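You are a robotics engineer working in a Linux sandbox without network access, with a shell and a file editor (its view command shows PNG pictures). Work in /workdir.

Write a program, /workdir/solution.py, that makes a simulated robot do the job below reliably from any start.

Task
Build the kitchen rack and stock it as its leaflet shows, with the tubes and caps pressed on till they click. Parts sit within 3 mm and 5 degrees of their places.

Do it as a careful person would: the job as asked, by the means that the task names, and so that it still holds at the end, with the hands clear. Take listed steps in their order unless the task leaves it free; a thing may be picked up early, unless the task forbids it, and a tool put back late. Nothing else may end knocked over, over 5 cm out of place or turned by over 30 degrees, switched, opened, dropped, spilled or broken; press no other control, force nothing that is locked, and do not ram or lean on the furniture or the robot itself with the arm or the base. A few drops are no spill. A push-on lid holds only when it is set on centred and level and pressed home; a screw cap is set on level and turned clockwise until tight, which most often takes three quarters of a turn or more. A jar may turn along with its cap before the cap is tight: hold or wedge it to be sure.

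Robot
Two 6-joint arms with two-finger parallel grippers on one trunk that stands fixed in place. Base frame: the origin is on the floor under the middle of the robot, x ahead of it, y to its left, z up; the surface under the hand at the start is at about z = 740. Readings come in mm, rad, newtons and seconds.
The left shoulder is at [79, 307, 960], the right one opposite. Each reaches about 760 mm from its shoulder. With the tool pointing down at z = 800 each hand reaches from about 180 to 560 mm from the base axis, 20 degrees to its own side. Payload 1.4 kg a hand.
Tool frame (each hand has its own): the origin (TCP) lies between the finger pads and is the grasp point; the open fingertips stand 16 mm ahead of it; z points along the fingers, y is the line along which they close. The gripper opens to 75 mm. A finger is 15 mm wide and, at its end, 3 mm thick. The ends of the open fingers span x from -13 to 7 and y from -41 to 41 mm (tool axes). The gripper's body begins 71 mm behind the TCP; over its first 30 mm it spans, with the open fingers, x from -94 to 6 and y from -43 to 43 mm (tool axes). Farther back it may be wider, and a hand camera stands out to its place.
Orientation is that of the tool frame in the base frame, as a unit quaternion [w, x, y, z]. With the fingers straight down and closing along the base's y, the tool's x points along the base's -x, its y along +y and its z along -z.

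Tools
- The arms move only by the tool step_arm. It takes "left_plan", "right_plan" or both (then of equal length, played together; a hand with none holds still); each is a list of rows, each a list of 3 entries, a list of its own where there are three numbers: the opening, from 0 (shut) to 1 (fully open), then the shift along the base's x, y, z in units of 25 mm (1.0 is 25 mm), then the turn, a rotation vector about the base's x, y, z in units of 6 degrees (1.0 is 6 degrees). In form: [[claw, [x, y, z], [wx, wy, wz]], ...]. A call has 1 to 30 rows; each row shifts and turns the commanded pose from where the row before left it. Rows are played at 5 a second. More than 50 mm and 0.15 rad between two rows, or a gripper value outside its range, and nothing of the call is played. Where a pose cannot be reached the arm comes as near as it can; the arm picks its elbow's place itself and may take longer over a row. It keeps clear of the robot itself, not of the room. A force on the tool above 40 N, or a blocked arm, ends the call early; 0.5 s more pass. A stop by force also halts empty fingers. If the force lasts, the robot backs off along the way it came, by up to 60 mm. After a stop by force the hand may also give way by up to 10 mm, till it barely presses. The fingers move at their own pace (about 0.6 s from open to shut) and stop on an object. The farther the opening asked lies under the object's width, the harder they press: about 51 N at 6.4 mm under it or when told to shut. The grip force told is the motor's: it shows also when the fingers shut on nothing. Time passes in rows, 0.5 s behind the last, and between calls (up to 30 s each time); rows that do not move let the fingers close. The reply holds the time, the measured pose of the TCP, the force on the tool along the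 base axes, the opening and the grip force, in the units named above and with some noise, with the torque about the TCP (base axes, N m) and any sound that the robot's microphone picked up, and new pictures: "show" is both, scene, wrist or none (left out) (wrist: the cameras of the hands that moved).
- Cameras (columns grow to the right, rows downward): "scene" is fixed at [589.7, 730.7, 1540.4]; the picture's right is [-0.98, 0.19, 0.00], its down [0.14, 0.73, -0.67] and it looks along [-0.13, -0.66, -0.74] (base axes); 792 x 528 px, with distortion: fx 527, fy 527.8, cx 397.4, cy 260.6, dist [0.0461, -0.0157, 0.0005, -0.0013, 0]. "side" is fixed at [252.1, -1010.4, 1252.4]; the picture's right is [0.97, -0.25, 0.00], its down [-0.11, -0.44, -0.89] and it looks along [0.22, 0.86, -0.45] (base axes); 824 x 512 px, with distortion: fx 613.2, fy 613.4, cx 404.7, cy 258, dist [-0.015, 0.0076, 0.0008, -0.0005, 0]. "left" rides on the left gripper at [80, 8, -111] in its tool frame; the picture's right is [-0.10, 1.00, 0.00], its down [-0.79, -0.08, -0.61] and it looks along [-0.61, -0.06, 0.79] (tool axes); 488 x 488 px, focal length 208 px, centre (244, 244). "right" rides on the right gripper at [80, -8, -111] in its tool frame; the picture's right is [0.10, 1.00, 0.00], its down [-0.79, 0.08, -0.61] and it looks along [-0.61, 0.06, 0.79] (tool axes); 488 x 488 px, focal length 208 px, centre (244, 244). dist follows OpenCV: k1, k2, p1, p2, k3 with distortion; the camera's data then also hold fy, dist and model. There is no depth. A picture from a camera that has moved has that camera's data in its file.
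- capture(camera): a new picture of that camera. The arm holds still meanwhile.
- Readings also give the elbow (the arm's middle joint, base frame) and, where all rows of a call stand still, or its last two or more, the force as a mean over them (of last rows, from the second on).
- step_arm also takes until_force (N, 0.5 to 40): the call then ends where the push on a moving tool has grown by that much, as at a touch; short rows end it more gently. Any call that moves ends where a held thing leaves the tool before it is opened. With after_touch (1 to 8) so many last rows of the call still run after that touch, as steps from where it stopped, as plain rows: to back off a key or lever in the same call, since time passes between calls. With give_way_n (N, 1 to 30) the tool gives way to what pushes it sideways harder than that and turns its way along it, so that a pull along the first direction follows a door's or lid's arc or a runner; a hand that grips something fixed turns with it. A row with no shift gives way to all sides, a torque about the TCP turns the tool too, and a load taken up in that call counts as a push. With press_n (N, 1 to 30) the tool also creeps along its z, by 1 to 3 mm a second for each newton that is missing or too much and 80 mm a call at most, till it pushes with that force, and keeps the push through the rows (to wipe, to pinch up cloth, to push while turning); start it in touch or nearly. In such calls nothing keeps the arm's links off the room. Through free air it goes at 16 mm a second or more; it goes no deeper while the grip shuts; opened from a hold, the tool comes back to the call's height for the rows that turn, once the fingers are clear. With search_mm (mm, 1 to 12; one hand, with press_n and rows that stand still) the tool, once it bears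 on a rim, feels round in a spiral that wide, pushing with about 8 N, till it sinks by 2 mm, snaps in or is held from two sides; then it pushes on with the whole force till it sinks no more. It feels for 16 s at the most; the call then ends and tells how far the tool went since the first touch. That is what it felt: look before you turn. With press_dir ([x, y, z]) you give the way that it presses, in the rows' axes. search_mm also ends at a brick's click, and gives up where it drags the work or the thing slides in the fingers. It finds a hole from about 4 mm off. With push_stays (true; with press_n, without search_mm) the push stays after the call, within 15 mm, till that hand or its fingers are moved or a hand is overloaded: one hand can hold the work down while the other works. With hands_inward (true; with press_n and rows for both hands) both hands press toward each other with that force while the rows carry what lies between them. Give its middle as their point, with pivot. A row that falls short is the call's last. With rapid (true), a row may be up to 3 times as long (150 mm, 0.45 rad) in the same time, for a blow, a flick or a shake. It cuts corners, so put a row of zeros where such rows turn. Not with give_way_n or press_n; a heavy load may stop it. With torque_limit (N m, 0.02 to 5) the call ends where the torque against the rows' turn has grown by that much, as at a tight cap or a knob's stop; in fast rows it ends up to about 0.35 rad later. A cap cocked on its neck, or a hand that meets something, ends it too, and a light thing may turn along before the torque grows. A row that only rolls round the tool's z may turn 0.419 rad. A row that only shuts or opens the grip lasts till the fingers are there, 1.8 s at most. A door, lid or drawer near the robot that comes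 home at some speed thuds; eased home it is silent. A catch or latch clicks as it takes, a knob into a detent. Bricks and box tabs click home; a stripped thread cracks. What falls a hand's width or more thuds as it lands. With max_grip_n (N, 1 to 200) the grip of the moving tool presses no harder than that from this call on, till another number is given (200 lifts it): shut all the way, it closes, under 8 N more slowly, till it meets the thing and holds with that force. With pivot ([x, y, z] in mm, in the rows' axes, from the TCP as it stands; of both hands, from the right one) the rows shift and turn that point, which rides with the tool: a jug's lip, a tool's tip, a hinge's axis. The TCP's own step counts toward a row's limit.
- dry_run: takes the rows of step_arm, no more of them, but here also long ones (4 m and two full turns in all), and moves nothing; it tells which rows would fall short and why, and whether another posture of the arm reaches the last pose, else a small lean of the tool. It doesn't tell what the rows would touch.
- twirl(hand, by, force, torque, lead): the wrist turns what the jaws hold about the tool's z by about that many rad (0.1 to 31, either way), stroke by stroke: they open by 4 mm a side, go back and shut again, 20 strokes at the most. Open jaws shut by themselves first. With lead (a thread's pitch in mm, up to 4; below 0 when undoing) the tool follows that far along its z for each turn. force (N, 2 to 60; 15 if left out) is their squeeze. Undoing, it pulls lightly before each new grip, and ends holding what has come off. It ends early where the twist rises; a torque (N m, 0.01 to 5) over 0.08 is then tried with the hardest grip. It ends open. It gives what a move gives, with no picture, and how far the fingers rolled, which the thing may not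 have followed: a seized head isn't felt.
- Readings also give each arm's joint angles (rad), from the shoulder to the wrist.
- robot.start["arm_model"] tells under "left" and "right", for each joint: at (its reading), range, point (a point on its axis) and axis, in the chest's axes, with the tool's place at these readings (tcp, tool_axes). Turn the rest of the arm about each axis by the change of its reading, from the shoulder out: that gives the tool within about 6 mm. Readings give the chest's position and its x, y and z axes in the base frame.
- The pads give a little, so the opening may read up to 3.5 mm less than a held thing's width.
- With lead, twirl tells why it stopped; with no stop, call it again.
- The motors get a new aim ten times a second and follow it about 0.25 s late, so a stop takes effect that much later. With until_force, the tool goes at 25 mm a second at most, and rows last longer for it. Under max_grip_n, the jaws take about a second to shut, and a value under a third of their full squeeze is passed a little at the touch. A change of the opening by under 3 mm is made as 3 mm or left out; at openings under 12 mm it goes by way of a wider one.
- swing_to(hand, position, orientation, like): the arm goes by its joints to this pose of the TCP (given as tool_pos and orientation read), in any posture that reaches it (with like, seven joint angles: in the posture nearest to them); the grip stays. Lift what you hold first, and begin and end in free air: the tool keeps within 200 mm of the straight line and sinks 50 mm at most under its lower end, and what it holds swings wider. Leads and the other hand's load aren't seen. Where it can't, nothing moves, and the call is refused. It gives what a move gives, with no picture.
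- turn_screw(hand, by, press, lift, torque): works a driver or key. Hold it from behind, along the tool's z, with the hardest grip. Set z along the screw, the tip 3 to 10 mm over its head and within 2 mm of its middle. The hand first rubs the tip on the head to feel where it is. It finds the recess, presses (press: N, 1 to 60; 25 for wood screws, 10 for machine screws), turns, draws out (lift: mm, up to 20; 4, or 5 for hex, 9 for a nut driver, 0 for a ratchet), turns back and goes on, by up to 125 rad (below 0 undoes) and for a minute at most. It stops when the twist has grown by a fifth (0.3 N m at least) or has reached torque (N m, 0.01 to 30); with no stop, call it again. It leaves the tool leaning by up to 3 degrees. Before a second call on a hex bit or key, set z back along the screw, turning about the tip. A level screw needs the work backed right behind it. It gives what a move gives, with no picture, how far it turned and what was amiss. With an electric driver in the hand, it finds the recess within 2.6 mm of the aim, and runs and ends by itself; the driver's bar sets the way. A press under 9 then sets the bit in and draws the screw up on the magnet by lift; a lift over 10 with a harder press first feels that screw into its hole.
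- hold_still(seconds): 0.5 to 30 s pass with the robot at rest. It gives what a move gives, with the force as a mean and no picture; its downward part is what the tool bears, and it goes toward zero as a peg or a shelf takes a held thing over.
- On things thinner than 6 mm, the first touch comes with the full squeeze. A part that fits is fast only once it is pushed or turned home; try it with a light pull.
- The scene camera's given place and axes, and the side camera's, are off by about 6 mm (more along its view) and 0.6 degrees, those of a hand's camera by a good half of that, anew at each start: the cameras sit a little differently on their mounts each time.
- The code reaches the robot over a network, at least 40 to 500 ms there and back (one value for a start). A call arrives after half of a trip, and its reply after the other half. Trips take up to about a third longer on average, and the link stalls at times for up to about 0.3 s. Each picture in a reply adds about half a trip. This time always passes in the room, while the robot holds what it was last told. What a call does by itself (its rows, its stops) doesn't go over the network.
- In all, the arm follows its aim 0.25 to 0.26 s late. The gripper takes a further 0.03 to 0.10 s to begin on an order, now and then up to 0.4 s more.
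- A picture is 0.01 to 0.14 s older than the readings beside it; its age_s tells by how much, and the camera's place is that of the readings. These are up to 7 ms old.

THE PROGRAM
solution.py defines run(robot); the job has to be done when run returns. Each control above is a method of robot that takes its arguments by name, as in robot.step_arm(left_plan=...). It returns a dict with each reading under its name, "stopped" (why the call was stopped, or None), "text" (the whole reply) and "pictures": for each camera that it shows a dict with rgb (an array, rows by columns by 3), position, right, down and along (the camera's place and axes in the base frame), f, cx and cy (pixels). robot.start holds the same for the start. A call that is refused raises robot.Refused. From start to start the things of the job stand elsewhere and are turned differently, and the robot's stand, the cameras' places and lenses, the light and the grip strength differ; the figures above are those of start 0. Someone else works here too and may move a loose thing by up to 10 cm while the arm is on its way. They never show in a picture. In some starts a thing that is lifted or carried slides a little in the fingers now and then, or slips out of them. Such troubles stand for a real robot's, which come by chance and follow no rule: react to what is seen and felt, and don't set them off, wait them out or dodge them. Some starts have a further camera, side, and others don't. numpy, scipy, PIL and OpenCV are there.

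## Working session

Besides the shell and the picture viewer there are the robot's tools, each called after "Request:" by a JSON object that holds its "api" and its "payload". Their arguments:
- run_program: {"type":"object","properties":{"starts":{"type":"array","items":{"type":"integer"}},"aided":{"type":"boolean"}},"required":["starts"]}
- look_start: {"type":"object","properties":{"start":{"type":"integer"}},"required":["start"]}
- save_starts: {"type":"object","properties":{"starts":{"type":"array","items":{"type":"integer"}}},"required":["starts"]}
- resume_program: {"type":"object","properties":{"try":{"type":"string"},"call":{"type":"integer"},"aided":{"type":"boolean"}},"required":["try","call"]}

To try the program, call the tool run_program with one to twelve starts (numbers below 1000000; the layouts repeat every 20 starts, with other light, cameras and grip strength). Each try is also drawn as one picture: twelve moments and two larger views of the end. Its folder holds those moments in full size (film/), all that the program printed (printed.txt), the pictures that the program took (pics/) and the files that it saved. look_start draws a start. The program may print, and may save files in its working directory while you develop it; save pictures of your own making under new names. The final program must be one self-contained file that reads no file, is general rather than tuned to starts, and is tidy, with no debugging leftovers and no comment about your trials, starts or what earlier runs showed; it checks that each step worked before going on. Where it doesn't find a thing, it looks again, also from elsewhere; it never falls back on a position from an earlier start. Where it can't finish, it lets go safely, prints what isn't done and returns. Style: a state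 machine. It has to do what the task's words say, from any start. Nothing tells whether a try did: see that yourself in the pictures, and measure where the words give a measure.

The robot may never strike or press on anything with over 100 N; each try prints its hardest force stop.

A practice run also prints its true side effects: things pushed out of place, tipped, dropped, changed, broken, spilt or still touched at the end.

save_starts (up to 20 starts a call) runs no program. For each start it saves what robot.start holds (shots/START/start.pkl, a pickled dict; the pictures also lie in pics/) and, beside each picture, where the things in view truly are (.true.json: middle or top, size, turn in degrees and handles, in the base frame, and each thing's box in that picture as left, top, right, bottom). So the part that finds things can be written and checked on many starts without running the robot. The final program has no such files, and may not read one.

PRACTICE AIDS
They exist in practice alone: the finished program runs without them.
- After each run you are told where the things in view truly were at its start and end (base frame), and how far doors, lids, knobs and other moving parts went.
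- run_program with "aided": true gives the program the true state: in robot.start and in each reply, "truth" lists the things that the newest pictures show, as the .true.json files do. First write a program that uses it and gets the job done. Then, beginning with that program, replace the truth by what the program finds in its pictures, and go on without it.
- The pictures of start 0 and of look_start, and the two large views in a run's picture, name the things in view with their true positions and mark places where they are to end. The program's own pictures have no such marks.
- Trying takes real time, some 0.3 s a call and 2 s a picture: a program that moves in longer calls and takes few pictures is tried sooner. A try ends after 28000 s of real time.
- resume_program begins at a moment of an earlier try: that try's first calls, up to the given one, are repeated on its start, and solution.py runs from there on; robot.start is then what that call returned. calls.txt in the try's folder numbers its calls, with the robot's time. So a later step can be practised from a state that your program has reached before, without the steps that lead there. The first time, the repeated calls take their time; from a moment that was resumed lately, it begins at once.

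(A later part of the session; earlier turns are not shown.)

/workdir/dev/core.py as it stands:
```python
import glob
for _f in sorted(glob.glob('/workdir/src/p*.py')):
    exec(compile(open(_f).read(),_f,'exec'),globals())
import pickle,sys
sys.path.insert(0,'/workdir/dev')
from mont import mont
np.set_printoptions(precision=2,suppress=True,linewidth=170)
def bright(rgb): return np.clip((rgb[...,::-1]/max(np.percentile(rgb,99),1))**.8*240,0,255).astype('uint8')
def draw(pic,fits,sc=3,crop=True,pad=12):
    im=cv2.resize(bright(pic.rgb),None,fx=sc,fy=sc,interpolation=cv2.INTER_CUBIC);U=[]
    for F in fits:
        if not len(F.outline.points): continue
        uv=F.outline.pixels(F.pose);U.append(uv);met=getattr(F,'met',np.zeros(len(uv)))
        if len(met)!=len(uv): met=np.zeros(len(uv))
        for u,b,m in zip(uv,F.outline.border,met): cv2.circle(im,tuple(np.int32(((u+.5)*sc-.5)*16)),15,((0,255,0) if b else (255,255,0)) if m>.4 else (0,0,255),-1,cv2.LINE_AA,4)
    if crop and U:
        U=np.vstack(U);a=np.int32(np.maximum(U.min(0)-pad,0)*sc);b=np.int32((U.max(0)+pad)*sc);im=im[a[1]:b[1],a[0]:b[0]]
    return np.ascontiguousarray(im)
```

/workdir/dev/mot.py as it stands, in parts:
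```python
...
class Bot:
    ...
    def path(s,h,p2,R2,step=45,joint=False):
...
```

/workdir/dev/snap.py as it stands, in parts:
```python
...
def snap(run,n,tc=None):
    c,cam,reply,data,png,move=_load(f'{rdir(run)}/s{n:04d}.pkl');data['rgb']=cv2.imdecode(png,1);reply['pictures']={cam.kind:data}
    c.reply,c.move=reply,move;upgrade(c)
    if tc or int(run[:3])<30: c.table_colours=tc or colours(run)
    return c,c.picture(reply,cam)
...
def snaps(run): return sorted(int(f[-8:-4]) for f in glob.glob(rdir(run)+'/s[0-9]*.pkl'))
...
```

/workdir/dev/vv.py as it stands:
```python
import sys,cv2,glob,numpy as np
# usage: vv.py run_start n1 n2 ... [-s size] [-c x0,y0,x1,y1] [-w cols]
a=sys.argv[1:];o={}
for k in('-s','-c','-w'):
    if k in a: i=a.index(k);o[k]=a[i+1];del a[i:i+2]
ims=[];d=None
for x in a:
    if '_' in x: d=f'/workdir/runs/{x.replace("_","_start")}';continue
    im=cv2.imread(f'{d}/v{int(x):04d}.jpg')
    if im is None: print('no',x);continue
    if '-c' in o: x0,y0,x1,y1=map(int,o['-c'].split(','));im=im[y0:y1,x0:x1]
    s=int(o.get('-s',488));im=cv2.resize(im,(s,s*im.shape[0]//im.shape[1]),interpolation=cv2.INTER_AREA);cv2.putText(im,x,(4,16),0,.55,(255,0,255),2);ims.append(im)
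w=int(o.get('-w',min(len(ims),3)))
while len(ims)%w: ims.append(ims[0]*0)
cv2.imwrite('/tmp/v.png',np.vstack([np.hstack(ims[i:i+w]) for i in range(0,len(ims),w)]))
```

View /workdir/runs/036_start90/film.png

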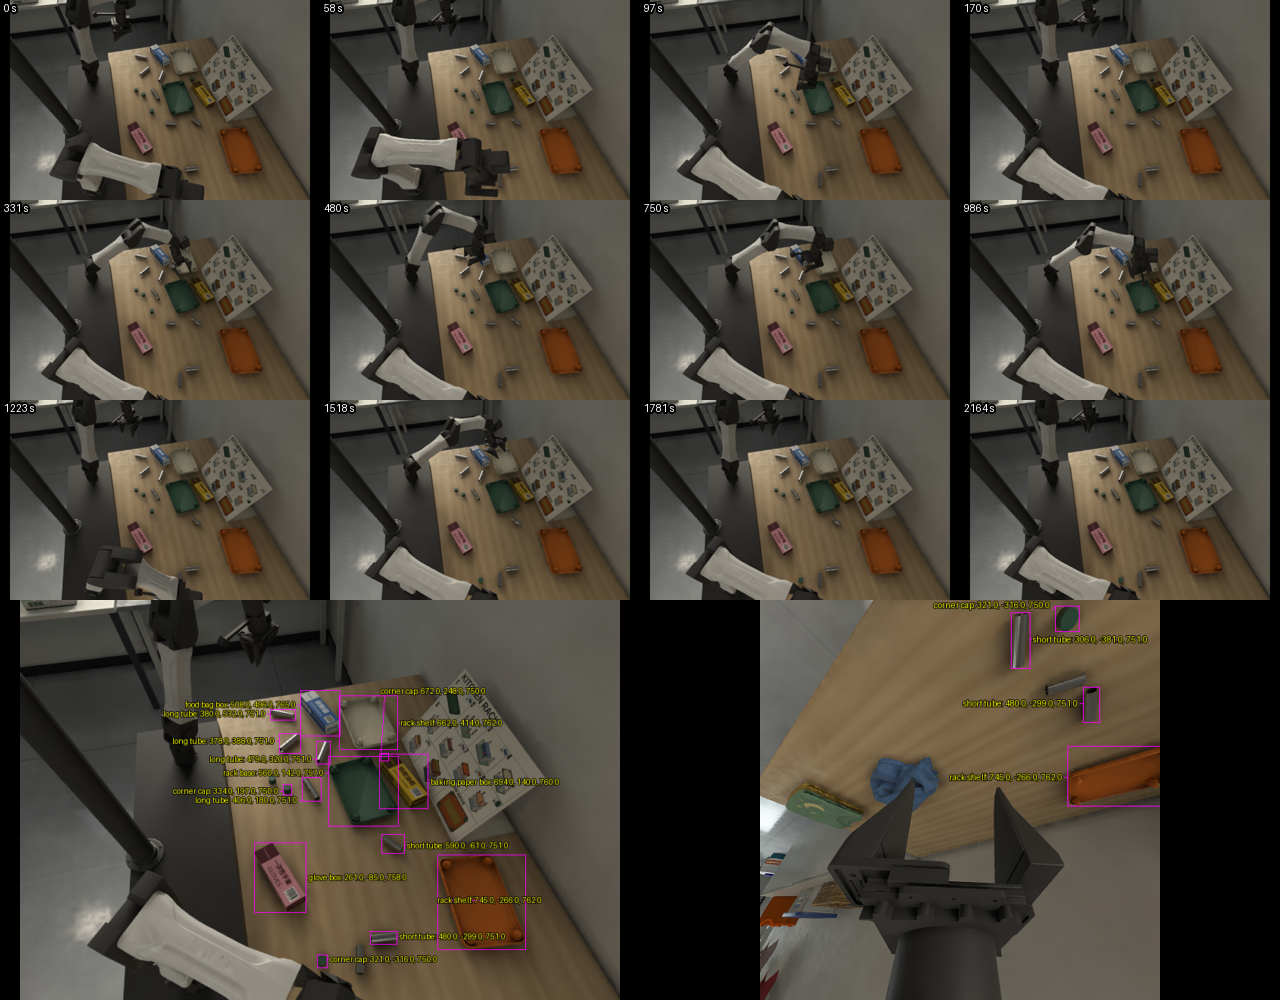

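```bash
cd /workdir/dev; sed -n 1,60p ../runs/036_start90/log.txt | cut -c1-260; python3 -c "
from snap import *
print(snaps('036_90')[:24])"
```

```text
== #0 t0.0 look_around 
  look #0 l 
  look #0 r 
  look #4 l 
  look #6 l base NO q0.56 n137 s6.2 | blue box NO q0.34 n76 s4.7 | long tub NO q0.15 n59 s2.7 | long tub NO q0.46 n43 s4.7 | base NO q0.56 n137 s6.2 | blue box NO q0.34 n76 s4.7 | long tub NO q0.15 n59 s2.7 | long tub NO q0.46 n43 s4.7 | blue box NO q0.34 n76 
  look #8 l blue box NO q0.68 n44 s5.7 | long tub NO q0.70 n48 s6.1 | long tub NO q0.70 n48 s6.1 | long tub NO q0.39 n50 s0.8 | blue box NO q0.58 n50 s4.4 f0.73 v0.29 | long tub NO q0.39 n50 s0.8
  look #10 l cap NO q0.11 n17 s0.2 | long tub NO q0.60 n36 s4.3 | long tub NO q0.75 n18 s6.3 | cap NO q0.12 n16 s0.4 | long tub NO q0.75 n18 s6.3 | cap NO q0.11 n16 s1.0 | cap NO q0.11 n17 s0.2 | long tub NO q0.60 n36 s4.3 | long tub NO q0.76 n17 s3.4 f0.79 v0
  look #13 r cap NO q0.84 n13 s1.1 | long tub NO q0.36 n33 s2.9 | cap NO q0.84 n14 s2.2 | cap NO q0.89 n13 s3.3 | long tub NO q0.89 n30 s5.0 | long tub NO q0.36 n33 s2.9 | cap NO q0.24 n14 s1.8 | cap NO q0.37 n15 s2.9 | long tub NO q0.08 n36 s1.0 | cap NO q0.2
  look #15 r short tu NO q0.92 n48 s4.0 | cap NO q0.76 n22 s2.6 | long tub NO q0.69 n45 s3.8 | base NO q0.90 n155 s2.8 | short tu NO q0.77 n33 s2.6 | short tu NO q0.88 n30 s2.5 | long tub NO q0.76 n41 s3.9
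  look #17 r short tu NO q0.64 n48 s2.5 | short tu NO q0.88 n32 s2.8 | short tu NO q0.86 n51 s1.6 | orange s NO q0.84 n142 s1.1 | yellow b NO q0.89 n25 s0.5 | long tub NO q0.71 n42 s0.8
  look #19 r short tu NO q0.92 n42 s1.4 | pink box NO q0.88 n48 s1.5 | short tu NO q0.86 n34 s1.1 | short tu NO q0.62 n33 s1.0 | short tu NO q0.78 n27 s0.8
== #19 t59.7 find_parts 
  look #22 l blue box NO q0.12 n94 s1.7 | blue box NO q0.20 n80 s3.4 f0.05 v1.00 | long tub NO q0.10 n47 s2.1 | long tub NO q0.77 n33 s6.7 f0.08 v1.00 | long tub NO q0.63 n35 s6.9 | long tub NO q0.37 n48 s5.8
  look #24 l base NO q0.90 n20 s6.9 | base NO q0.71 n28 s2.6 f0.79 v0.12 | long tub NO q0.81 n43 s5.1 | long tub NO q0.16 n51 s1.8 | short tu NO q0.57 n21 s3.8 | cap NO q0.60 n17 s5.5 | cap NO q0.11 n15 s1.3 | cap NO q0.73 n14 s6.9 | pink box NO q0.48 n55 s2.2
  look #26 l base NO q0.37 n75 s4.4 | base NO q0.50 n79 s2.7 f0.92 v0.52 | long tub NO q0.13 n36 s1.1 | long tub NO q0.45 n41 s3.8 | long tub NO q0.44 n49 s3.9 f0.68 v0.90 | blue box NO q0.43 n44 s3.4 | blue box NO q0.53 n56 s2.6 f0.61 v0.43 | yellow b NO q0.5
  look #28 l base NO q0.48 n134 s6.1 | base NO q0.52 n131 s2.5 f0.89 v0.86 | long tub NO q0.38 n57 s3.2 | short tu NO q0.33 n21 s4.2 | short tu NO q0.36 n12 s2.4 | cap NO q0.67 n22 s6.5 | cap NO q0.57 n22 s2.3 f0.92 v1.00 | cap NO q0.53 n16 s7.4 | cap NO q0.57
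  look #30 l base NO q0.41 n111 s4.8 | base NO q0.52 n126 s3.5 f0.87 v0.82 | pink box NO q0.83 n37 s6.7 | long tub NO q0.71 n53 s4.6 | short tu NO q0.21 n33 s0.6 | short tu NO q0.18 n32 s2.1 f0.09 v1.00 | short tu NO q0.16 n31 s0.5 | short tu NO q0.17 n32 s1.7
  look #32 l base NO q0.56 n116 s3.5 f0.88 v0.84 | pink box NO q0.81 n34 s5.7 | long tub NO q0.74 n55 s3.7 | cap NO q0.79 n23 s1.1 f0.91 v1.00 | cap NO q0.48 n19 s3.7 | cap NO q0.57 n19 s1.3 f0.95 v1.00 | blue box NO q0.57 n36 s2.7 f0.64 v0.11 | yellow b NO q0
  look #34 l base NO q0.30 n65 s2.9 | base NO q0.52 n71 s2.0 f0.94 v0.60 | yellow b NO q0.34 n92 s3.5 | yellow b NO q0.56 n95 s4.3 f0.77 v1.00 | short tu NO q0.45 n6 s3.7
  look #37 r base NO q0.28 n80 s4.2 | orange s NO q0.87 n56 s1.7 f0.00 v0.00 | long tub NO q0.42 n39 s2.1 f0.93 v0.92 | long tub NO q0.69 n16 s5.7 | long tub NO q0.51 n50 s1.4 f0.68 v1.00
  look #40 l long tub NO q0.70 n58 s5.6 | long tub NO q0.49 n30 s4.5 | long tub NO q0.15 n18 s0.4 | cap NO q0.37 n24 s5.0 | blue box NO q0.48 n80 s2.2 f0.69 v0.74 | long tub NO q0.79 n50 s5.0
  look #42 l base NO q0.65 n38 s11.4 | base NO q0.67 n39 s3.7 f0.71 v0.12 | blue box NO q0.31 n64 s1.3 f0.73 v0.91 | long tub NO q0.47 n55 s4.9 | long tub NO q0.42 n43 s1.8 | cap NO q0.73 n28 s7.6
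  look #44 l base NO q0.36 n36 s2.5 | base NO q0.58 n55 s3.3 f0.78 v0.11 | blue box NO q0.35 n61 s1.0 f0.72 v0.89 | cap NO q0.92 n13 s4.4 | cap NO q0.84 n27 s3.9
  look #47 r long tub NO q0.44 n27 s4.9 | long tub NO q0.45 n40 s5.7 | cap NO q0.44 n13 s3.1 | long tub NO q0.03 n51 s0.8 | long tub NO q0.03 n51 s0.6 f0.02 v1.00 | short tu NO q0.10 n45 s1.9
  look #50 l base NO q0.52 n82 s3.0 f0.86 v0.82 | orange s NO q0.21 n59 s3.1 | orange s NO q0.19 n66 s2.0 f0.00 v0.67 | pink box NO q0.54 n55 s5.9 | long tub NO q0.30 n33 s3.7 | long tub NO q0.47 n22 s5.3 f0.16 v0.90 | short tu NO q0.26 n31 s1.3 | short tu NO 
  look #53 r 
  look #55 r pink box NO q0.19 n58 s1.7 | cap NO q0.09 n16 s0.9 | short tu NO q0.59 n47 s0.4 f0.69 v1.00
  look #57 r 
  look #60 l base NO q0.38 n143 s5.2 | base NO q0.49 n136 s4.7 f0.90 v0.98 | blue box NO q0.50 n26 s4.5 | blue box NO q0.50 n27 s3.7 f0.69 v0.53 | long tub NO q0.29 n40 s2.7 | long tub NO q0.43 n59 s4.7 | short tu NO q0.24 n46 s2.6 | short tu NO q0.33 n46 s3.5
  look #63 r short tu NO q0.09 n49 s1.9 | short tu NO q0.05 n38 s2.6 f0.02 v0.99
  look #65 r 
  look #69 l base NO q0.24 n92 s3.3 | base NO q0.39 n90 s3.2 f0.95 v0.90 | blue box NO q0.21 n30 s3.5 | blue box NO q0.36 n33 s2.5 f0.75 v0.20 | long tub NO q0.29 n28 s0.6 | long tub NO q0.53 n58 s4.2 f0.06 v0.35 | yellow b NO q0.29 n81 s1.8 | yellow b NO q0.4
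  look #71 l long tub NO q0.71 n51 s5.7 | long tub NO q0.50 n34 s3.4 | short tu NO q0.17 n11 s2.4 | short tu NO q0.97 n7 s3.4 f0.05 v0.14 | cap NO q0.18 n22 s2.2 | cap NO q0.84 n23 s6.2 | cap NO q0.18 n28 s2.9 | base NO q0.28 n112 s4.1 | base NO q0.38 n113 s1.
  look #73 l 
  look #75 l blue box NO q0.47 n38 s1.3 | blue box NO q0.55 n35 s5.4 f0.69 v0.44 | long tub NO q0.70 n21 s5.0 | long tub NO q0.63 n20 s7.1 | long tub NO q0.74 n12 s1.9 f0.47 v0.15 | short tu NO q0.58 n42 s4.6 | short tu NO q0.37 n32 s6.4 | cap NO q0.75 n24 s4.
  look #77 l blue box NO q0.27 n53 s2.0 | blue box NO q0.34 n51 s5.3 f0.61 v0.66 | long tub NO q0.20 n22 s3.5 | yellow b NO q0.72 n76 s4.8
  look #79 l blue box NO q0.73 n10 s1.1 f0.65 v0.09 | yellow b NO q0.70 n86 s9.5
== #79 t318.9 choose 
choose: not found: base, beige shelf, cap
== #79 t318.9 recover 
== #81 t332.5 find_parts 
  look #83 l yellow b NO q0.60 n78 s5.6 | long tub NO q0.25 n7 s1.2 | long tub NO q0.27 n7 s1.3 f0.09 v0.07
  look #85 l blue box NO q0.25 n11 s2.0 | blue box NO q0.51 n16 s2.4 f0.76 v0.24 | yellow b NO q0.51 n76 s4.1 | long tub NO q0.51 n57 s1.7
  look #87 l blue box NO q0.39 n38 s5.9 | blue box NO q0.46 n34 s2.3 f0.56 v0.35 | yellow b NO q0.41 n72 s4.7 | long tub NO q0.39 n46 s3.1 | long tub NO q0.36 n67 s5.3 | long tub NO q0.54 n54 s4.7 f0.65 v1.00
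  look #89 l blue box NO q0.13 n15 s0.4 | blue box NO q0.40 n22 s2.9 f0.73 v0.38 | yellow b NO q0.43 n64 s2.6 | long tub NO q0.25 n49 s3.9 | long tub NO q0.49 n55 s2.7 f0.57 v0.98
  look #91 l blue box NO q0.58 n78 s4.6 f0.67 v0.90 | long tub NO q0.60 n7 s5.2 | long tub NO q0.64 n15 s1.6 f0.02 v0.06 | long tub NO q0.60 n42 s3.8 | long tub NO q0.32 n70 s2.2 | long tub NO q0.43 n66 s1.7 f0.64 v1.00 | long tub NO q0.33 n49 s2.0 | cap NO q0
  look #93 l blue box NO q0.29 n45 s2.3 | pink box NO q0.25 n42 s3.6 | pink box NO q0.85 n30 s3.1 f0.53 v0.57 | long tub NO q0.28 n17 s4.1 | long tub NO q0.58 n7 s2.0 f0.03 v0.01 | short tu NO q0.79 n37 s7.0 | short tu NO q0.70 n25 s6.1 | cap NO q0.67 n22 s6.4
  look #95 l yellow b NO q0.73 n60 s4.9 f0.89 v1.00 | long tub NO q0.20 n39 s0.8 | long tub NO q0.30 n24 s1.7
  look #97 l pink box NO q0.26 n69 s2.4 | long tub NO q0.12 n55 s1.4 | long tub NO q0.22 n23 s4.1 | short tu NO q0.74 n25 s4.5 | short tu NO q0.14 n30 s0.5 | short tu NO q0.19 n30 s0.9 f0.02 v1.00 | cap NO q0.67 n23 s1.4 f0.93 v1.00
  look #99 l blue box NO q0.33 n67 s4.9 | yellow b NO q0.46 n26 s2.8 | yellow b NO q0.57 n39 s2.6 f0.74 v0.25 | long tub NO q0.68 n28 s5.4 | long tub NO q0.44 n54 s4.2 | long tub NO q0.46 n44 s1.1 f0.03 v0.00 | cap NO q0.49 n29 s7.2 | cap NO q0.50 n29 s1.7 f0.
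  look #101 l base NO q0.65 n100 s5.2 f0.90 v0.71 | blue box NO q0.47 n49 s6.4 | blue box NO q0.54 n50 s1.6 f0.73 v0.78 | yellow b NO q0.40 n84 s2.3 | yellow b NO q0.50 n76 s3.4 f0.71 v1.00 | long tub NO q0.75 n42 s4.7 | long tub NO q0.56 n37 s2.6 | long tub N
  look #103 l base NO q0.68 n106 s5.3 f0.89 v0.76 | blue box NO q0.58 n42 s1.4 f0.74 v0.54 | yellow b NO q0.36 n83 s2.4 | yellow b NO q0.56 n79 s3.5 f0.71 v1.00 | long tub NO q0.39 n47 s5.5 | cap NO q0.60 n29 s2.0 f0.92 v1.00 | cap NO q0.69 n15 s5.8
  look #105 l base NO q0.49 n67 s1.7 | base NO q0.58 n83 s5.2 f0.88 v0.39 | blue box NO q0.76 n43 s1.6 f0.70 v0.55 | yellow b NO q0.31 n70 s1.8 | yellow b NO q0.45 n62 s4.5 f0.69 v0.95 | long tub NO q0.83 n46 s4.1 | long tub NO q0.55 n24 s1.0 f0.71 v0.28 | lon
  look #107 l base NO q0.51 n58 s2.1 f0.85 v0.41 | blue box NO q0.16 n28 s2.0 | blue box NO q0.22 n14 s2.3 f0.38 v0.20 | long tub NO q0.08 n26 s0.8 | long tub NO q0.17 n13 s3.1 f0.01 v0.38 | yellow b NO q0.54 n80 s6.2
  look #109 l base NO q0.62 n81 s5.3 f0.89 v0.41 | blue box NO q0.68 n41 s0.8 f0.70 v0.58 | yellow b NO q0.38 n62 s1.1 | yellow b NO q0.58 n58 s3.4 f0.69 v0.84 | long tub NO q0.52 n29 s1.2 | cap NO q0.59 n12 s1.2 f0.80 v0.34
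  look #111 l base NO q0.66 n64 s4.6 f0.88 v0.65 | blue box NO q0.72 n65 s1.2 f0.68 v0.39 | yellow b NO q0.34 n25 s1.1 | yellow b NO q0.44 n36 s5.7 f0.55 v0.31 | cap NO q0.48 n29 s6.5 | cap NO q0.54 n29 s2.0 f0.93 v1.00 | cap NO q0.68 n31 s6.1
  look #113 l blue box NO q0.22 n35 s3.0 | blue box NO q0.61 n30 s2.3 f0.40 v0.08 | pink box NO q0.63 n92 s5.4 | cap NO q0.70 n20 s6.1 | cap NO q0.59 n18 s3.1
  look #115 l base NO q0.80 n72 s5.5 f0.90 v0.51 | blue box NO q0.60 n45 s6.3 | yellow b NO q0.40 n62 s2.4 | yellow b NO q0.52 n63 s2.0 f0.76 v0.89 | long tub NO q0.59 n30 s3.6 | long tub NO q0.77 n47 s5.1 | long tub NO q0.22 n23 s1.6 f0.79 v0.12 | cap NO q0.6
  look #117 l blue box NO q0.62 n51 s2.7 | long tub NO q0.63 n45 s5.6 | long tub NO q0.55 n52 s6.9 | long tub NO q0.71 n28 s4.1 | cap NO q0.88 n15 s4.0 | long tub NO q0.25 n46 s7.4
  look #119 l blue box NO q0.40 n69 s4.8 | blue box NO q0.54 n74 s2.6 f0.68 v0.55 | yellow b NO q0.33 n45 s1.3 | yellow b NO q0.52 n56 s3.2 f0.79 v0.74 | long tub NO q0.81 n39 s6.2 | long tub NO q0.45 n36 s2.3 | long tub NO q0.49 n47 s4.0 | long tub NO q0.40 n
[0, 4, 6, 8, 10, 13, 15, 17, 19, 22, 24, 26, 28, 30, 32, 34, 37, 40, 42, 44, 47, 50, 53, 55]
```

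```bash
cd /workdir/dev; python3 vv.py 036_90 4 6 8 10 -s 700 -w 2; cat ../src/p3_vision.py
```

```text
# ---------------------------------------------------------------- belief and pictures

class Belief:
    """One Gaussian over the errors of the arms, the cameras and the parts' places."""

    def __init__(self):
        self.x, self.P = np.zeros(0), np.zeros((0, 0))
        self.things = []

    def add(self, spread, mean=0.0):
        at = slice(len(self.x), len(self.x) + len(spread))
        self.x = np.r_[self.x, np.zeros(len(spread)) + mean]
        self.P = np.pad(self.P, (0, len(spread)))
        self.forget(at, spread)
        return at

    def forget(self, at, spread):
        self.P[at], self.P[:, at] = 0, 0
        self.P[at, at] = np.diag(np.square(spread))

    def loosen(self, at, spread):
        self.P[at, at] += np.diag(np.square(spread))

    def replace(self, at, G):
        """From now on these six errors are G times those of before."""
        PG = self.P @ G.T
        self.P[:, at], self.P[at] = PG, PG.T
        self.P[at, at] = G @ PG

    def columns(self, at, block):
        J = np.zeros((6, len(self.x)))
        J[:, at] = block
        return J

    @contextlib.contextmanager
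    def on_trial(self):
        """Whatever is taken in meanwhile is forgotten again."""
        x, P, poses = self.x.copy(), self.P.copy(), [thing.local for thing in self.things]
        yield
        self.x, self.P = x, P
        for thing, pose in zip(self.things, poses):
            thing.local = pose

    def update(self, G, step, information):
        """Takes in a fit that moved the twist G x by step and added this information on it."""
        PG = self.P @ G.T
        S = G @ PG
        self.x += PG @ np.linalg.solve(S + 1e-12 * np.eye(6), step)
        self.P -= PG @ np.linalg.solve(information @ S + np.eye(6), information) @ PG.T
        self.P = (self.P + self.P.T) / 2
        for thing in self.things:
            change = nudge(self.x[thing.at])
            thing.local, self.x[thing.at] = thing.local @ change, 0
            into_new_axes = adjoint(inverse(change))
            self.P[thing.at] = into_new_axes @ self.P[thing.at]
            self.P[:, thing.at] = self.P[:, thing.at] @ into_new_axes.T


def spread(across, up, tilt, turn):
    """Doubt in a pose: mm across and along its z, degrees of tilt and of turn about its z."""
    return np.array([across, across, up, tilt * DEG, tilt * DEG, turn * DEG])


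class Thing:
    """Anything with a pose, given in the world or in a parent (a hand or another thing)."""

    def __init__(self, belief, kind, shape, pose, doubt, parent=None):
        self.belief, self.kind, self.shape = belief, kind, shape
        self.local, self.parent, self.at = pose, parent, belief.add(doubt)
        belief.things.append(self)

    @property
    def pose(self):
        return self.local if self.parent is None else self.parent.pose @ self.local

    @property
    def place(self):
        return self.pose[:3, 3]

    def jacobian(self):
        J = self.belief.columns(self.at, adjoint(self.pose))
        return J if self.parent is None else J + self.parent.jacobian()

    def put(self, local, doubt, parent=None):
        self.local, self.parent = local, parent
        self.belief.forget(self.at, doubt)

    def loosen(self, doubt, axes=np.eye(4)):
        """Adds doubt, which is given along axes that have this pose on the thing."""
        root = adjoint(axes) * doubt
        self.belief.P[self.at, self.at] += root @ root.T


class Picture:
    """A camera's picture, with its colours measured against the table's."""

    def __init__(self, data, camera, table_colour):
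        self.camera, self.silhouettes = camera, {}
        self.rgb = data["rgb"].astype(np.float32)
        self.size = np.array(self.rgb.shape[1::-1])
        self.focal, self.centre = data["f"], np.array([data["cx"], data["cy"]]) - 0.5
        soft = cv2.GaussianBlur(self.rgb, (0, 0), 1.0)
        self.noise = 1.0 + 2.0 * np.median(np.abs(self.rgb - soft)[::3, ::3])
        self.light = soft.mean(2) + 2
        self.table_colour = np.float32(table_colour)
        self.colour = np.log(soft[..., [0, 2]] + 2) - np.log(soft[..., 1:2] + 2) - self.table_colour

    def true_table_colour(self, hand):
        """The colour that most of the table has in this picture."""
        grid = np.mgrid[240:720:8, -520:580:8, TABLE_Z:TABLE_Z + 1].reshape(3, -1).T
        local = apply(inverse(self.camera.pose), grid)
        colours, found = self.lookup(self.colour, local[self.lookup(~self.covered([hand]), local)]), np.zeros(2)
        for width in (0.25, 0.15, 0.1, 0.1):
            found = np.median(colours[norm(colours - found) < width], 0)
        return self.table_colour + found

    def project(self, points):
        """Pixels of points given in the camera's axes."""
        return points[..., :2] / np.maximum(points[..., 2:], 1) * self.focal + self.centre

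    def pixels(self, points, border=3):
        uv = self.project(points)
        return uv, (points[..., 2] > 15) & (uv > border).all(-1) & (uv < self.size - 1 - border).all(-1)

    def likeness(self, colours, window=(slice(None), slice(None))):
        """From 0 to 1, how well each pixel has one of these colours."""
        off = [(self.colour[window] - np.float32(c[:2])) / np.float32(c[2:]) for c in colours]
        return np.exp(-0.5 * np.min([(o * o).sum(-1) for o in off], 0))

    def edge_field(self, colours, blur, faint, window=(slice(None), slice(None))):
        """For each pixel, the slope (x, y) of its likeness to these colours, and the tensor (xx, xy, yy) of any edge there."""
        layers = np.dstack([self.likeness(colours, window), self.colour[window] * 5, np.log(self.light[window]) * 2])
        layers = cv2.GaussianBlur(layers.astype(np.float32), (0, 0), blur)
        gy, gx = (g * np.float32(2.5 * np.hypot(blur, 1)) for g in np.gradient(layers, axis=(0, 1)))
        tensor = np.dstack([(a[..., 1:] * b[..., 1:]).sum(2) for a, b in ((gx, gx), (gx, gy), (gy, gy))])
        return np.dstack([gx[..., 0], gy[..., 0], tensor / (tensor[..., :1] + tensor[..., 2:] + faint)])

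    def dark(self):
        """From 0 to 1, how much darker each pixel is than its surroundings."""
        usual = cv2.medianBlur(np.uint8(np.minimum(self.light, 255)), 61) + np.float32(1)
        return np.clip((0.5 - self.light / usual) / 0.15, 0, 1)

    def wood(self):
        return self.likeness(WOOD) * (1 - self.dark)

    def silhouette(self, thing):
        """On a coarse grid, the pixels whose rays meet the thing."""
        width, height = self.size
        uv = np.mgrid[1.5:width:4, 1.5:height:4].T
        rays = unit(np.dstack([(uv - self.centre) / self.focal, np.ones(uv.shape[:2])])).reshape(-1, 3)
        pose = inverse(self.camera.pose) @ thing.pose
        return np.isfinite(thing.shape.depth(inverse(pose)[:3, 3], rays @ pose[:3, :3])).reshape(uv.shape[:2])

    def covered(self, things):
        """The pixels that show one of these things, or lie next to one."""
        for thing in things:
            if thing not in self.silhouettes:
                self.silhouettes[thing] = self.silhouette(thing)
        mask = np.uint8(np.any([self.silhouettes[thing] for thing in things], 0))
        return cv2.dilate(cv2.resize(mask, tuple(self.size), interpolation=cv2.INTER_NEAREST), np.ones((5, 5), np.uint8)) > 0

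    def lookup(self, image, points):
        """The image's values at points given in the camera's axes; zero beyond its borders."""
        uv = np.clip(self.project(points) + 1.5, 0, self.size + 1).astype(int) * (points[..., 2:] > 15)
        return np.pad(image, ((1, 1), (1, 1)) + ((0, 0),) * (image.ndim - 2))[uv[..., 1], uv[..., 0]]

    def sample(self, image, uv):
        flat = uv.reshape(len(uv), -1, 2).astype(np.float32)
        values = cv2.remap(image, flat, None, cv2.INTER_LINEAR, borderMode=cv2.BORDER_REPLICATE)
        return values.reshape(uv.shape[:-1] + image.shape[2:])


class Outline:
    """The edges of a shape that a picture should show, with the shape at a pose in the camera's axes.

    Each edge may show a little off its true place, and more so on shiny metal: these are its biases.
    """

    def __init__(self, picture, shape, pose, screens):
        self.picture, self.shape = picture, shape
        eye = inverse(pose)[:3, 3]
        samples = shape.edges(eye)
        seen = picture.pixels(apply(pose, samples[0]), 4)[1]
        points, steps, edge, crease = (values[seen] for values in samples)
        at = apply(pose, points)
        along = picture.project(apply(pose, points + steps)) - picture.project(at)
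        normal = unit(along)[:, ::-1] * (1, -1)
        aside = np.c_[normal, np.zeros(len(at))] * at[:, 2:] / picture.focal
        far = norm(at)
        own = shape.depth(eye, unit(np.vstack([at + 0.9 * aside, at - 0.9 * aside])) @ pose[:3, :3]).reshape(2, -1)
        wide = unit(np.vstack([at + 2.5 * aside, at - 2.5 * aside]))
        other = np.full(len(wide), np.inf)
        for screen, screen_pose in screens:
            other = np.minimum(other, screen.depth(inverse(screen_pose)[:3, 3], wide @ screen_pose[:3, :3]))
        free = (own.max(0) > far - 2.5) & (other.reshape(2, -1).min(0) > far - 3)
        stands_out = (own.max(0) > far + 7) & (own.min(0) < far + 7)
        keep = free & (stands_out | crease) & (norm(along) > 0.15)
        outward = np.where(own[0] < own[1], -1, 1)
        self.points, self.normal = points[keep], (normal * outward[:, None])[keep]
        doubt = outward * np.where(crease | (not shape.shiny), 0.25, 0.9)
        self.biases = (edge[keep, None] == np.unique(edge[keep])) * doubt[keep, None]
        self.border = np.isinf(own.max(0))[keep]
        self.half = np.clip(norm(along), 0.7, 3.0)[keep]
        self.weight = np.where(self.border, 1.0, np.where(crease[keep] & shape.shiny, 1.5, 0.35)) * np.clip(norm(along)[keep], 0.3, 1.5) / 1.5

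    def pixels(self, pose):
        return self.picture.project(apply(pose, self.points))

    def slopes(self, pose):
        """How each sample's pixel moves with a twist in the shape's axes."""
        step = np.array([0.05] * 3 + [0.0005] * 3)
        return np.moveaxis((self.pixels(pose @ nudge(np.diag(step))) - self.pixels(pose)) / step[:, None, None], 0, -1)

    def scorer(self, pose, blur, reach):
        """A function that rates many poses near this one by how well the edges meet the picture."""
        picture, uv = self.picture, self.pixels(pose)
        low = np.clip(uv.min(0) - reach, 0, picture.size - 8).astype(int)
        high = np.clip(uv.max(0) + reach, low + 8, picture.size).astype(int)
        window = (slice(low[1], high[1]), slice(low[0], high[0]))
        field = np.pad(picture.edge_field(self.shape.colours, blur, 0.4, window), ((1, 1), (1, 1), (0, 0)))
        pick = np.unique(np.linspace(0, len(uv) - 1, 160).astype(int))
        (nx, ny), border = self.normal[pick].T, self.border[pick]
        mix = np.c_[-nx * border, -ny * border, nx * nx - 0.3, 2 * nx * ny, ny * ny - 0.3]
        mix = np.float32(mix * self.weight[pick, None] / self.weight[pick].sum())

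        def score(poses):
            at = np.clip(picture.project(apply(poses, self.points[pick])) - low + 1.5, 0, high - low + 1).astype(int)
            return np.einsum("hsk,sk->h", field[at[..., 1], at[..., 0]], mix)
        return score

    def find_edges(self, pose, reach):
        """Offsets along each normal at which the picture has an edge, and how sure each one is."""
        picture, uv = self.picture, self.pixels(pose)
        s = np.arange(-reach - 3.5, reach + 3.6, 0.5)
        along = self.normal[:, ::-1] * (1, -1) * self.half[:, None]
        grid = uv[:, None, None] + s[:, None, None] * self.normal[:, None, None]
        profile = picture.sample(picture.rgb, grid + np.linspace(-1, 1, 5)[:, None] * along[:, None, None]).mean(2)
        inner, outer = profile[:, 3:-6] + profile[:, 4:-5], profile[:, 5:-4] + profile[:, 6:-3]
        inner, outer = (inner + profile[:, 2:-7]) / 3, (outer + profile[:, 7:-2]) / 3
        level = norm(profile).mean(1, keepdims=True) + 5
        hue = norm(np.cross(inner, outer)) / level
        shade = np.abs(norm(outer) - norm(inner))
        strength = np.hypot(hue, shade * np.where(self.border, 0.2, 0.5)[:, None])
        before, here, after = strength[:, :-2], strength[:, 1:-1], strength[:, 2:]
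        offset = s[5:-6] + 0.25 + 0.25 * np.clip((before - after) / np.minimum(before - 2 * here + after, -1e-6), -1, 1)
        floor = 0.012 * level + 0.25 * picture.noise
        sure = ((here >= before) & (here > after)) * here ** 2 / (here ** 2 + floor ** 2)
        sure *= np.minimum(here / (strength.max(1, keepdims=True) + 1e-6) * 2, 1)
        inside = np.log(profile[:, 1:-10] + 2)
        off = [(inside[..., [0, 2]] - inside[..., 1:2] - picture.table_colour - c[:2]) / c[2:] for c in self.shape.colours]
        alike = np.exp(-0.125 * np.min([(o * o).sum(-1) for o in off], 0))
        return offset, sure * np.where(self.border[:, None], 0.3 + 0.7 * alike, 1)


class Fit:
    """The pose of a thing that best explains one picture, given what was believed before."""

    def __init__(self, picture, thing, screens, roughly_there=False):
        self.thing, self.quality, self.count = thing, 0.0, 0
        to_camera = inverse(picture.camera.pose)
        screens = [(shape, to_camera @ pose) for shape, pose in screens]
        self.start = to_camera @ thing.pose
        self.G = adjoint(inverse(thing.pose)) @ (thing.jacobian() - picture.camera.jacobian())
        self.prior = self.G @ thing.belief.P @ self.G.T + np.diag(spread(0.05, 0.05, 0.02, 0.02) ** 2)
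        self.sight = np.r_[inverse(self.start)[:3, 3], 0, 0, 0]
        self.pixel = norm(self.sight) / picture.focal
        self.cloud = self.prior
        if roughly_there:
            near = np.diag(spread(4, 4, 4.5, 4.5) ** 2) + np.outer(self.sight, self.sight) * 0.03 ** 2
            self.cloud = np.linalg.inv(np.linalg.inv(self.prior) + np.linalg.inv(near))
        self.step, self.surprise = np.zeros(6), 0.0
        for stage in (self.search, self.refine, self.refine):
            self.outline = Outline(picture, thing.shape, self.pose, screens)
            if self.outline.weight.sum() < 6:
                self.quality = self.count = 0.0
                return
            stage()

    @property
    def pose(self):
        return self.start @ nudge(self.step)

    def search(self):
        """Narrows a cloud of guesses down to the best, from coarse to fine."""
        slopes = self.outline.slopes(self.start)
        doubt = np.sqrt(np.percentile(np.einsum("sik,kl,sil->s", slopes, self.cloud, slopes), 80))
        if doubt < 1.0:
            return
        rng, root = np.random.default_rng(0), np.linalg.cholesky(self.cloud)
        guesses = rng.normal(size=(int(np.clip(200 * doubt, 400, 2500)), 6)) * 1.3
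        blur = np.clip(doubt / 3, 1.2, 4)
        for width in (0.45, 0.3, 0.2, 0.12, 0.08):
            score = self.outline.scorer(self.start, blur, 4 * doubt + 8)
            rating = score(self.start @ nudge(guesses @ root.T)) - 0.004 * (guesses ** 2).sum(1)
            best = guesses[np.argsort(-rating)[:20]]
            pairs = rng.integers(0, 20, (3, 350))
            fresh = best[pairs[0] // 2] + 0.6 * (best[pairs[1]] - best[pairs[2]])
            guesses = np.vstack([best, fresh + rng.normal(size=fresh.shape) * width * min(1, 3 / doubt)])
            blur = max(blur * 0.7, 0.8)
        self.step = root @ best[0]

    def refine(self):
        outline = self.outline
        offset, sure = outline.find_edges(self.pose, 3)
        J = np.c_[np.einsum("si,sik->sk", outline.normal, outline.slopes(self.pose)), outline.biases]
        state = np.r_[self.step, np.zeros(J.shape[1] - 6)]
        offset, stiffness = offset + (J @ state)[:, None], np.eye(len(state))
        stiffness[:6, :6] = np.linalg.inv(self.prior)
        scale = min(1, 40 / outline.weight.sum()) / 0.4 ** 2
        for width in (1.5, 1.1, 0.8, 0.7, 0.6):
            miss = offset - (J @ state)[:, None]
            vote = sure * np.exp(-0.5 * (miss / width) ** 2)
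            total = vote.sum(1)
            weight = scale * outline.weight * total / (total + 0.15)
            whole = J.T @ (J * weight[:, None]) + stiffness
            state += np.linalg.solve(whole, J.T @ (weight * (vote * miss).sum(1) / (total + 1e-9)) - stiffness @ state)
        self.step, self.information = state[:6], np.linalg.inv(np.linalg.inv(whole)[:6, :6]) - stiffness[:6, :6]
        self.met = (sure * (np.abs(miss) < 0.9)).max(1)
        self.quality = np.average(self.met, weights=outline.weight)
        self.count = outline.weight.sum()
        self.surprise = np.sqrt(self.step @ stiffness[:6, :6] @ self.step)

    def accept(self):
        """Takes the fit in, allowing for errors that all its edges share."""
        shared = np.diag((spread(0.3, 0.3, 0.15, 0.15) * self.pixel) ** 2)
        shared += np.outer(self.sight, self.sight) * (0.002 + 0.4 * self.pixel / self.thing.shape.radius) ** 2
        soften = np.linalg.inv(np.eye(6) + self.information @ shared)
        information = soften @ self.information
        stiffness = np.linalg.inv(self.prior)
        step = np.linalg.solve(stiffness + information, soften @ (stiffness + self.information) @ self.step)
        self.thing.belief.update(self.G, step, information)
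```

```bash
cd /workdir/dev; cat ../src/p4_arm.py; python3 ov.py 036_90; cat > /tmp/o90.py <<E
import sys;sys.path.insert(0,'/workdir/dev')
from snap import *
for run,N in ('036_90',(4,6,8,10,13,15,17,19,22,30,79,218,384,541)),('032_70',(4,6,8,10,13,500)):
  for n in N:
    try: c,p=snap(run,n)
    except FileNotFoundError: continue
    x=c.belief.x;print(run,n,len(c.parts),c.losses,[(np.degrees(x[a.offsets]).round(1),x[a.footing][:3].round(),np.degrees(x[a.footing][3:]).round(1)) for a in c.arms][0])
E
python3 /tmp/o90.py
```

```text
# ---------------------------------------------------------------- arms

def camera_mount(side):
    """Where a hand's camera is meant to sit, in the tool's axes."""
    right, along = np.array([-0.0977 * side, 0.9952, 0]), np.array([-0.61, -0.0597 * side, 0.7902])
    return frame(Rotation.from_matrix(np.c_[right, np.cross(along, right), along]).as_matrix(), (80.6, 8 * side, -110.6))


class Arm:
    """One arm: its readings, its command, and the model of how the true pose departs from them."""

    REST = spread(0.9, 0.9, 0.3, 0.3)

    def __init__(self, belief, name, readings):
        self.belief, self.name, self.side = belief, name, 1 if name == "left" else -1
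        self.offsets = belief.add(np.array([1, 1, 1, 2, 2, 2]) * DEG, np.array([0, 0.4, 0, 0, 0, 0]) * DEG)
        self.waves = belief.add(np.full(12, 0.5 * DEG))
        self.backlash = belief.add(np.full(6, 0.08 * DEG), 0.08 * DEG)
        self.footing = belief.add(spread(6, 4, 0.6, 0.3), np.array([0, 0, 0, 0, -0.6 * DEG, 0]))
        self.rest = belief.add(self.REST)
        self.berth = shift(280, 520 * self.side, 1030) @ aimed(45 * DEG * self.side, 15 * DEG)
        self.q, self.lag, self.held, self.opening = None, np.zeros(6), None, -1
        self.fingers = Thing(belief, "fingers", None, frame(), spread(0.1, 0.1, 0.05, 0.05), self)
        self.read(readings)
        self.command, self.claw = self.reading, min(1.0, self.opening / FULL_OPENING)
        self.camera = Thing(belief, name, None, camera_mount(self.side), spread(2.5, 3.5, 0.4, 0.4), self)

    def read(self, readings):
        w, x, y, z = readings[self.name + "_orientation"]
        self.reading = frame(Rotation.from_quat([x, y, z, w]).as_matrix(), readings[self.name + "_tool_pos"])
        self.force = np.array(readings.get(self.name + "_mean force", readings[self.name + "_ft_force"]), float)
        opening = readings[self.name + "_gripper_width"]
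        if abs(opening - self.opening) > 0.25:
            self.opening, self.fingers.shape = opening, hand_shape(opening)
        q = joints_for(self.side, self.reading)[0]
        if self.q is not None and np.abs(q - self.q).max() > 0.0015:
            self.lag = np.clip(self.lag + (q - self.q) / (0.15 * DEG), -1, 1)
            keep = np.exp(-norm(q - self.q) / 0.8 - 0.04)
            belief = self.belief
            belief.x[self.rest] *= keep
            belief.P[self.rest] *= keep
            belief.P[:, self.rest] *= keep
            belief.loosen(self.rest, self.REST * np.sqrt(1 - keep ** 2))
        self.q = q

    def joint_errors(self, q):
        x = self.belief.x
        return x[self.offsets] + x[self.waves][:6] * np.sin(q) + x[self.waves][6:] * np.cos(q) - x[self.backlash] * self.lag

    @property
    def foot(self):
        origin = shift(60, 300 * self.side, 920)
        return origin @ nudge(self.belief.x[self.footing]) @ inverse(origin)

    @property
    def links(self):
        return [self.foot @ T for T in link_frames(self.side, self.q + self.joint_errors(self.q))]

    @property
    def pose(self):
        """Where the tool truly is."""
        return self.tool_at(self.q)

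    def tool_at(self, q):
        return self.foot @ link_frames(self.side, q + self.joint_errors(q))[-1] @ nudge(self.belief.x[self.rest])

    def jacobian(self):
        belief, signs = self.belief, (-self.side, 1, 1, 1, self.side, self.side)
        axes = np.array([s * adjoint(T)[:, 3 + k] for T, k, s in zip(self.links, (2, 1, 1, 1, 0, 2), signs)]).T
        J = belief.columns(self.offsets, axes)
        J[:, self.waves] = np.c_[axes * np.sin(self.q), axes * np.cos(self.q)]
        J[:, self.backlash] = -axes * self.lag
        J[:, self.footing] = adjoint(shift(60, 300 * self.side, 920))
        J[:, self.rest] = adjoint(self.pose)
        return J

    def joints(self, tool):
        """Joint readings at which the tool truly has these poses, and the slack left there."""
        q, slack = joints_for(self.side, inverse(self.foot) @ tool @ inverse(nudge(self.belief.x[self.rest])))
        q = q - self.joint_errors(q - self.joint_errors(q))
        return q, np.minimum(slack, joint_slack(q))

    def reading_for(self, tool):
        return link_frames(self.side, self.joints(tool)[0])[-1]

    def balls(self, q, opening, load=None):
        """Places and radii of balls that fill the hand, the forearm and a load (shape, pose in the hand)."""
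        hand = hand_balls(self.side, opening)
        if load is not None:
            hand = np.vstack([hand, np.c_[apply(load[1], load[0].balls[:, :3]), load[0].balls[:, 3]]])
        links = link_frames(self.side, q + self.joint_errors(q))
        places = [apply(self.tool_at(q), hand[:, :3]), apply(links[2], FOREARM_BALLS[:, :3]), apply(links[3], WRIST_BALLS[:, :3])]
        return np.concatenate(places, -2), np.r_[hand[:, 3], FOREARM_BALLS[:, 3], WRIST_BALLS[:, 3]]

    @property
    def load(self):
        return None if self.held is None else (self.held.shape, self.held.local)


036_90 ['pink b', 'yellow', 'beige ', 'cap', 'long t'] 1 18 mean [-18. -32.] sd [0. 0.] [-10.  10.   3.] 0 1 1 3 2 4 4 5 lost 0 20s
036_90 4 0 0 (array([0. , 0.4, 0. , 0. , 0. , 0. ]), array([0., 0., 0.]), array([ 0. , -0.6,  0. ]))
036_90 6 5 0 (array([ 0. , -1. , -1.5, -2. ,  0.7, -0.2]), array([-0., -0.,  4.]), array([ 0.2, -1.1, -0. ]))
036_90 8 4 2 (array([ 0. , -2.2, -0.8, -1.6,  0.3, -3.4]), array([-0.,  0.,  2.]), array([ 0.1, -1.7,  0. ]))
036_90 10 5 2 (array([-0. , -2.6, -0.7, -1.2,  1. , -3.4]), array([-0.,  0.,  2.]), array([-0.5, -2.3,  0. ]))
036_90 13 10 2 (array([ 0.2, -3.1, -0.2,  0.6,  0.9, -2. ]), array([0., 0., 2.]), array([ 0.1, -3. , -0. ]))
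036_90 15 15 2 (array([-0.2, -3. ,  0. ,  0.7,  0.9, -2.1]), array([-5.,  7.,  1.]), array([ 0.5, -3.3,  0. ]))
036_90 17 18 2 (array([-0.5, -3.1,  0. ,  0.7,  0.9, -2. ]), array([-7.,  7.,  1.]), array([ 0.5, -3.3,  0.1]))
036_90 19 18 2 (array([-0.5, -3. ,  0. ,  0.7,  0.9, -2. ]), array([-6.,  8.,  1.]), array([ 0.5, -3.3,  0.1]))
036_90 22 18 2 (array([-0.5, -3. ,  0. ,  0.7,  0.9, -2. ]), array([-6.,  7.,  1.]), array([ 0.5, -3.3,  0.1]))
036_90 30 15 7 (array([-0.5, -3.4, -0.5,  1.8,  1. , -0.3]), array([-5.,  8., -1.]), array([ 1. , -3. ,  0.1]))
036_90 79 15 18 (array([ 0.5, -4.8,  1.5,  1.4,  1.5,  0.7]), array([-0.,  8.,  2.]), array([ 1.3, -3.1,  0. ]))
036_90 218 14 35 (array([ 0.4, -5.2,  0.3,  4.4,  2. ,  0.3]), array([ 5.,  9., -4.]), array([ 1.2, -2.4,  0.1]))
036_90 384 16 50 (array([ 0.6, -5.4, -0.3,  5.1,  2.2,  0.1]), array([ 8., -1., -8.]), array([ 1.2, -2.5,  0.1]))
036_90 541 15 69 (array([ 0.3, -5.3,  0.3,  4.3,  2.2,  0.1]), array([ 7., -5., -7.]), array([ 1.2, -2.6,  0.2]))
032_70 4 0 0 (array([0. , 0.4, 0. , 0. , 0. , 0. ]), array([0., 0., 0.]), array([ 0. , -0.6,  0. ]))
032_70 6 8 0 (array([ 0. ,  0.5, -0. ,  6.3,  2.9, -1.6]), array([0., 0., 6.]), array([ 0.3, -0.5,  0. ]))
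032_70 8 10 0 (array([ 0.2,  1.2, -0.2,  5.4,  2.6,  0.3]), array([0., 0., 6.]), array([-0.2, -0.2, -0. ]))
032_70 10 13 0 (array([ 0.2,  1.2, -0.1,  5.5,  2.3,  0.7]), array([0., 0., 5.]), array([ 0.2, -0.3, -0. ]))
032_70 13 14 0 (array([0.3, 1. , 0.1, 5.7, 2. , 0.6]), array([0., 0., 4.]), array([ 0.5, -0.4, -0. ]))
```

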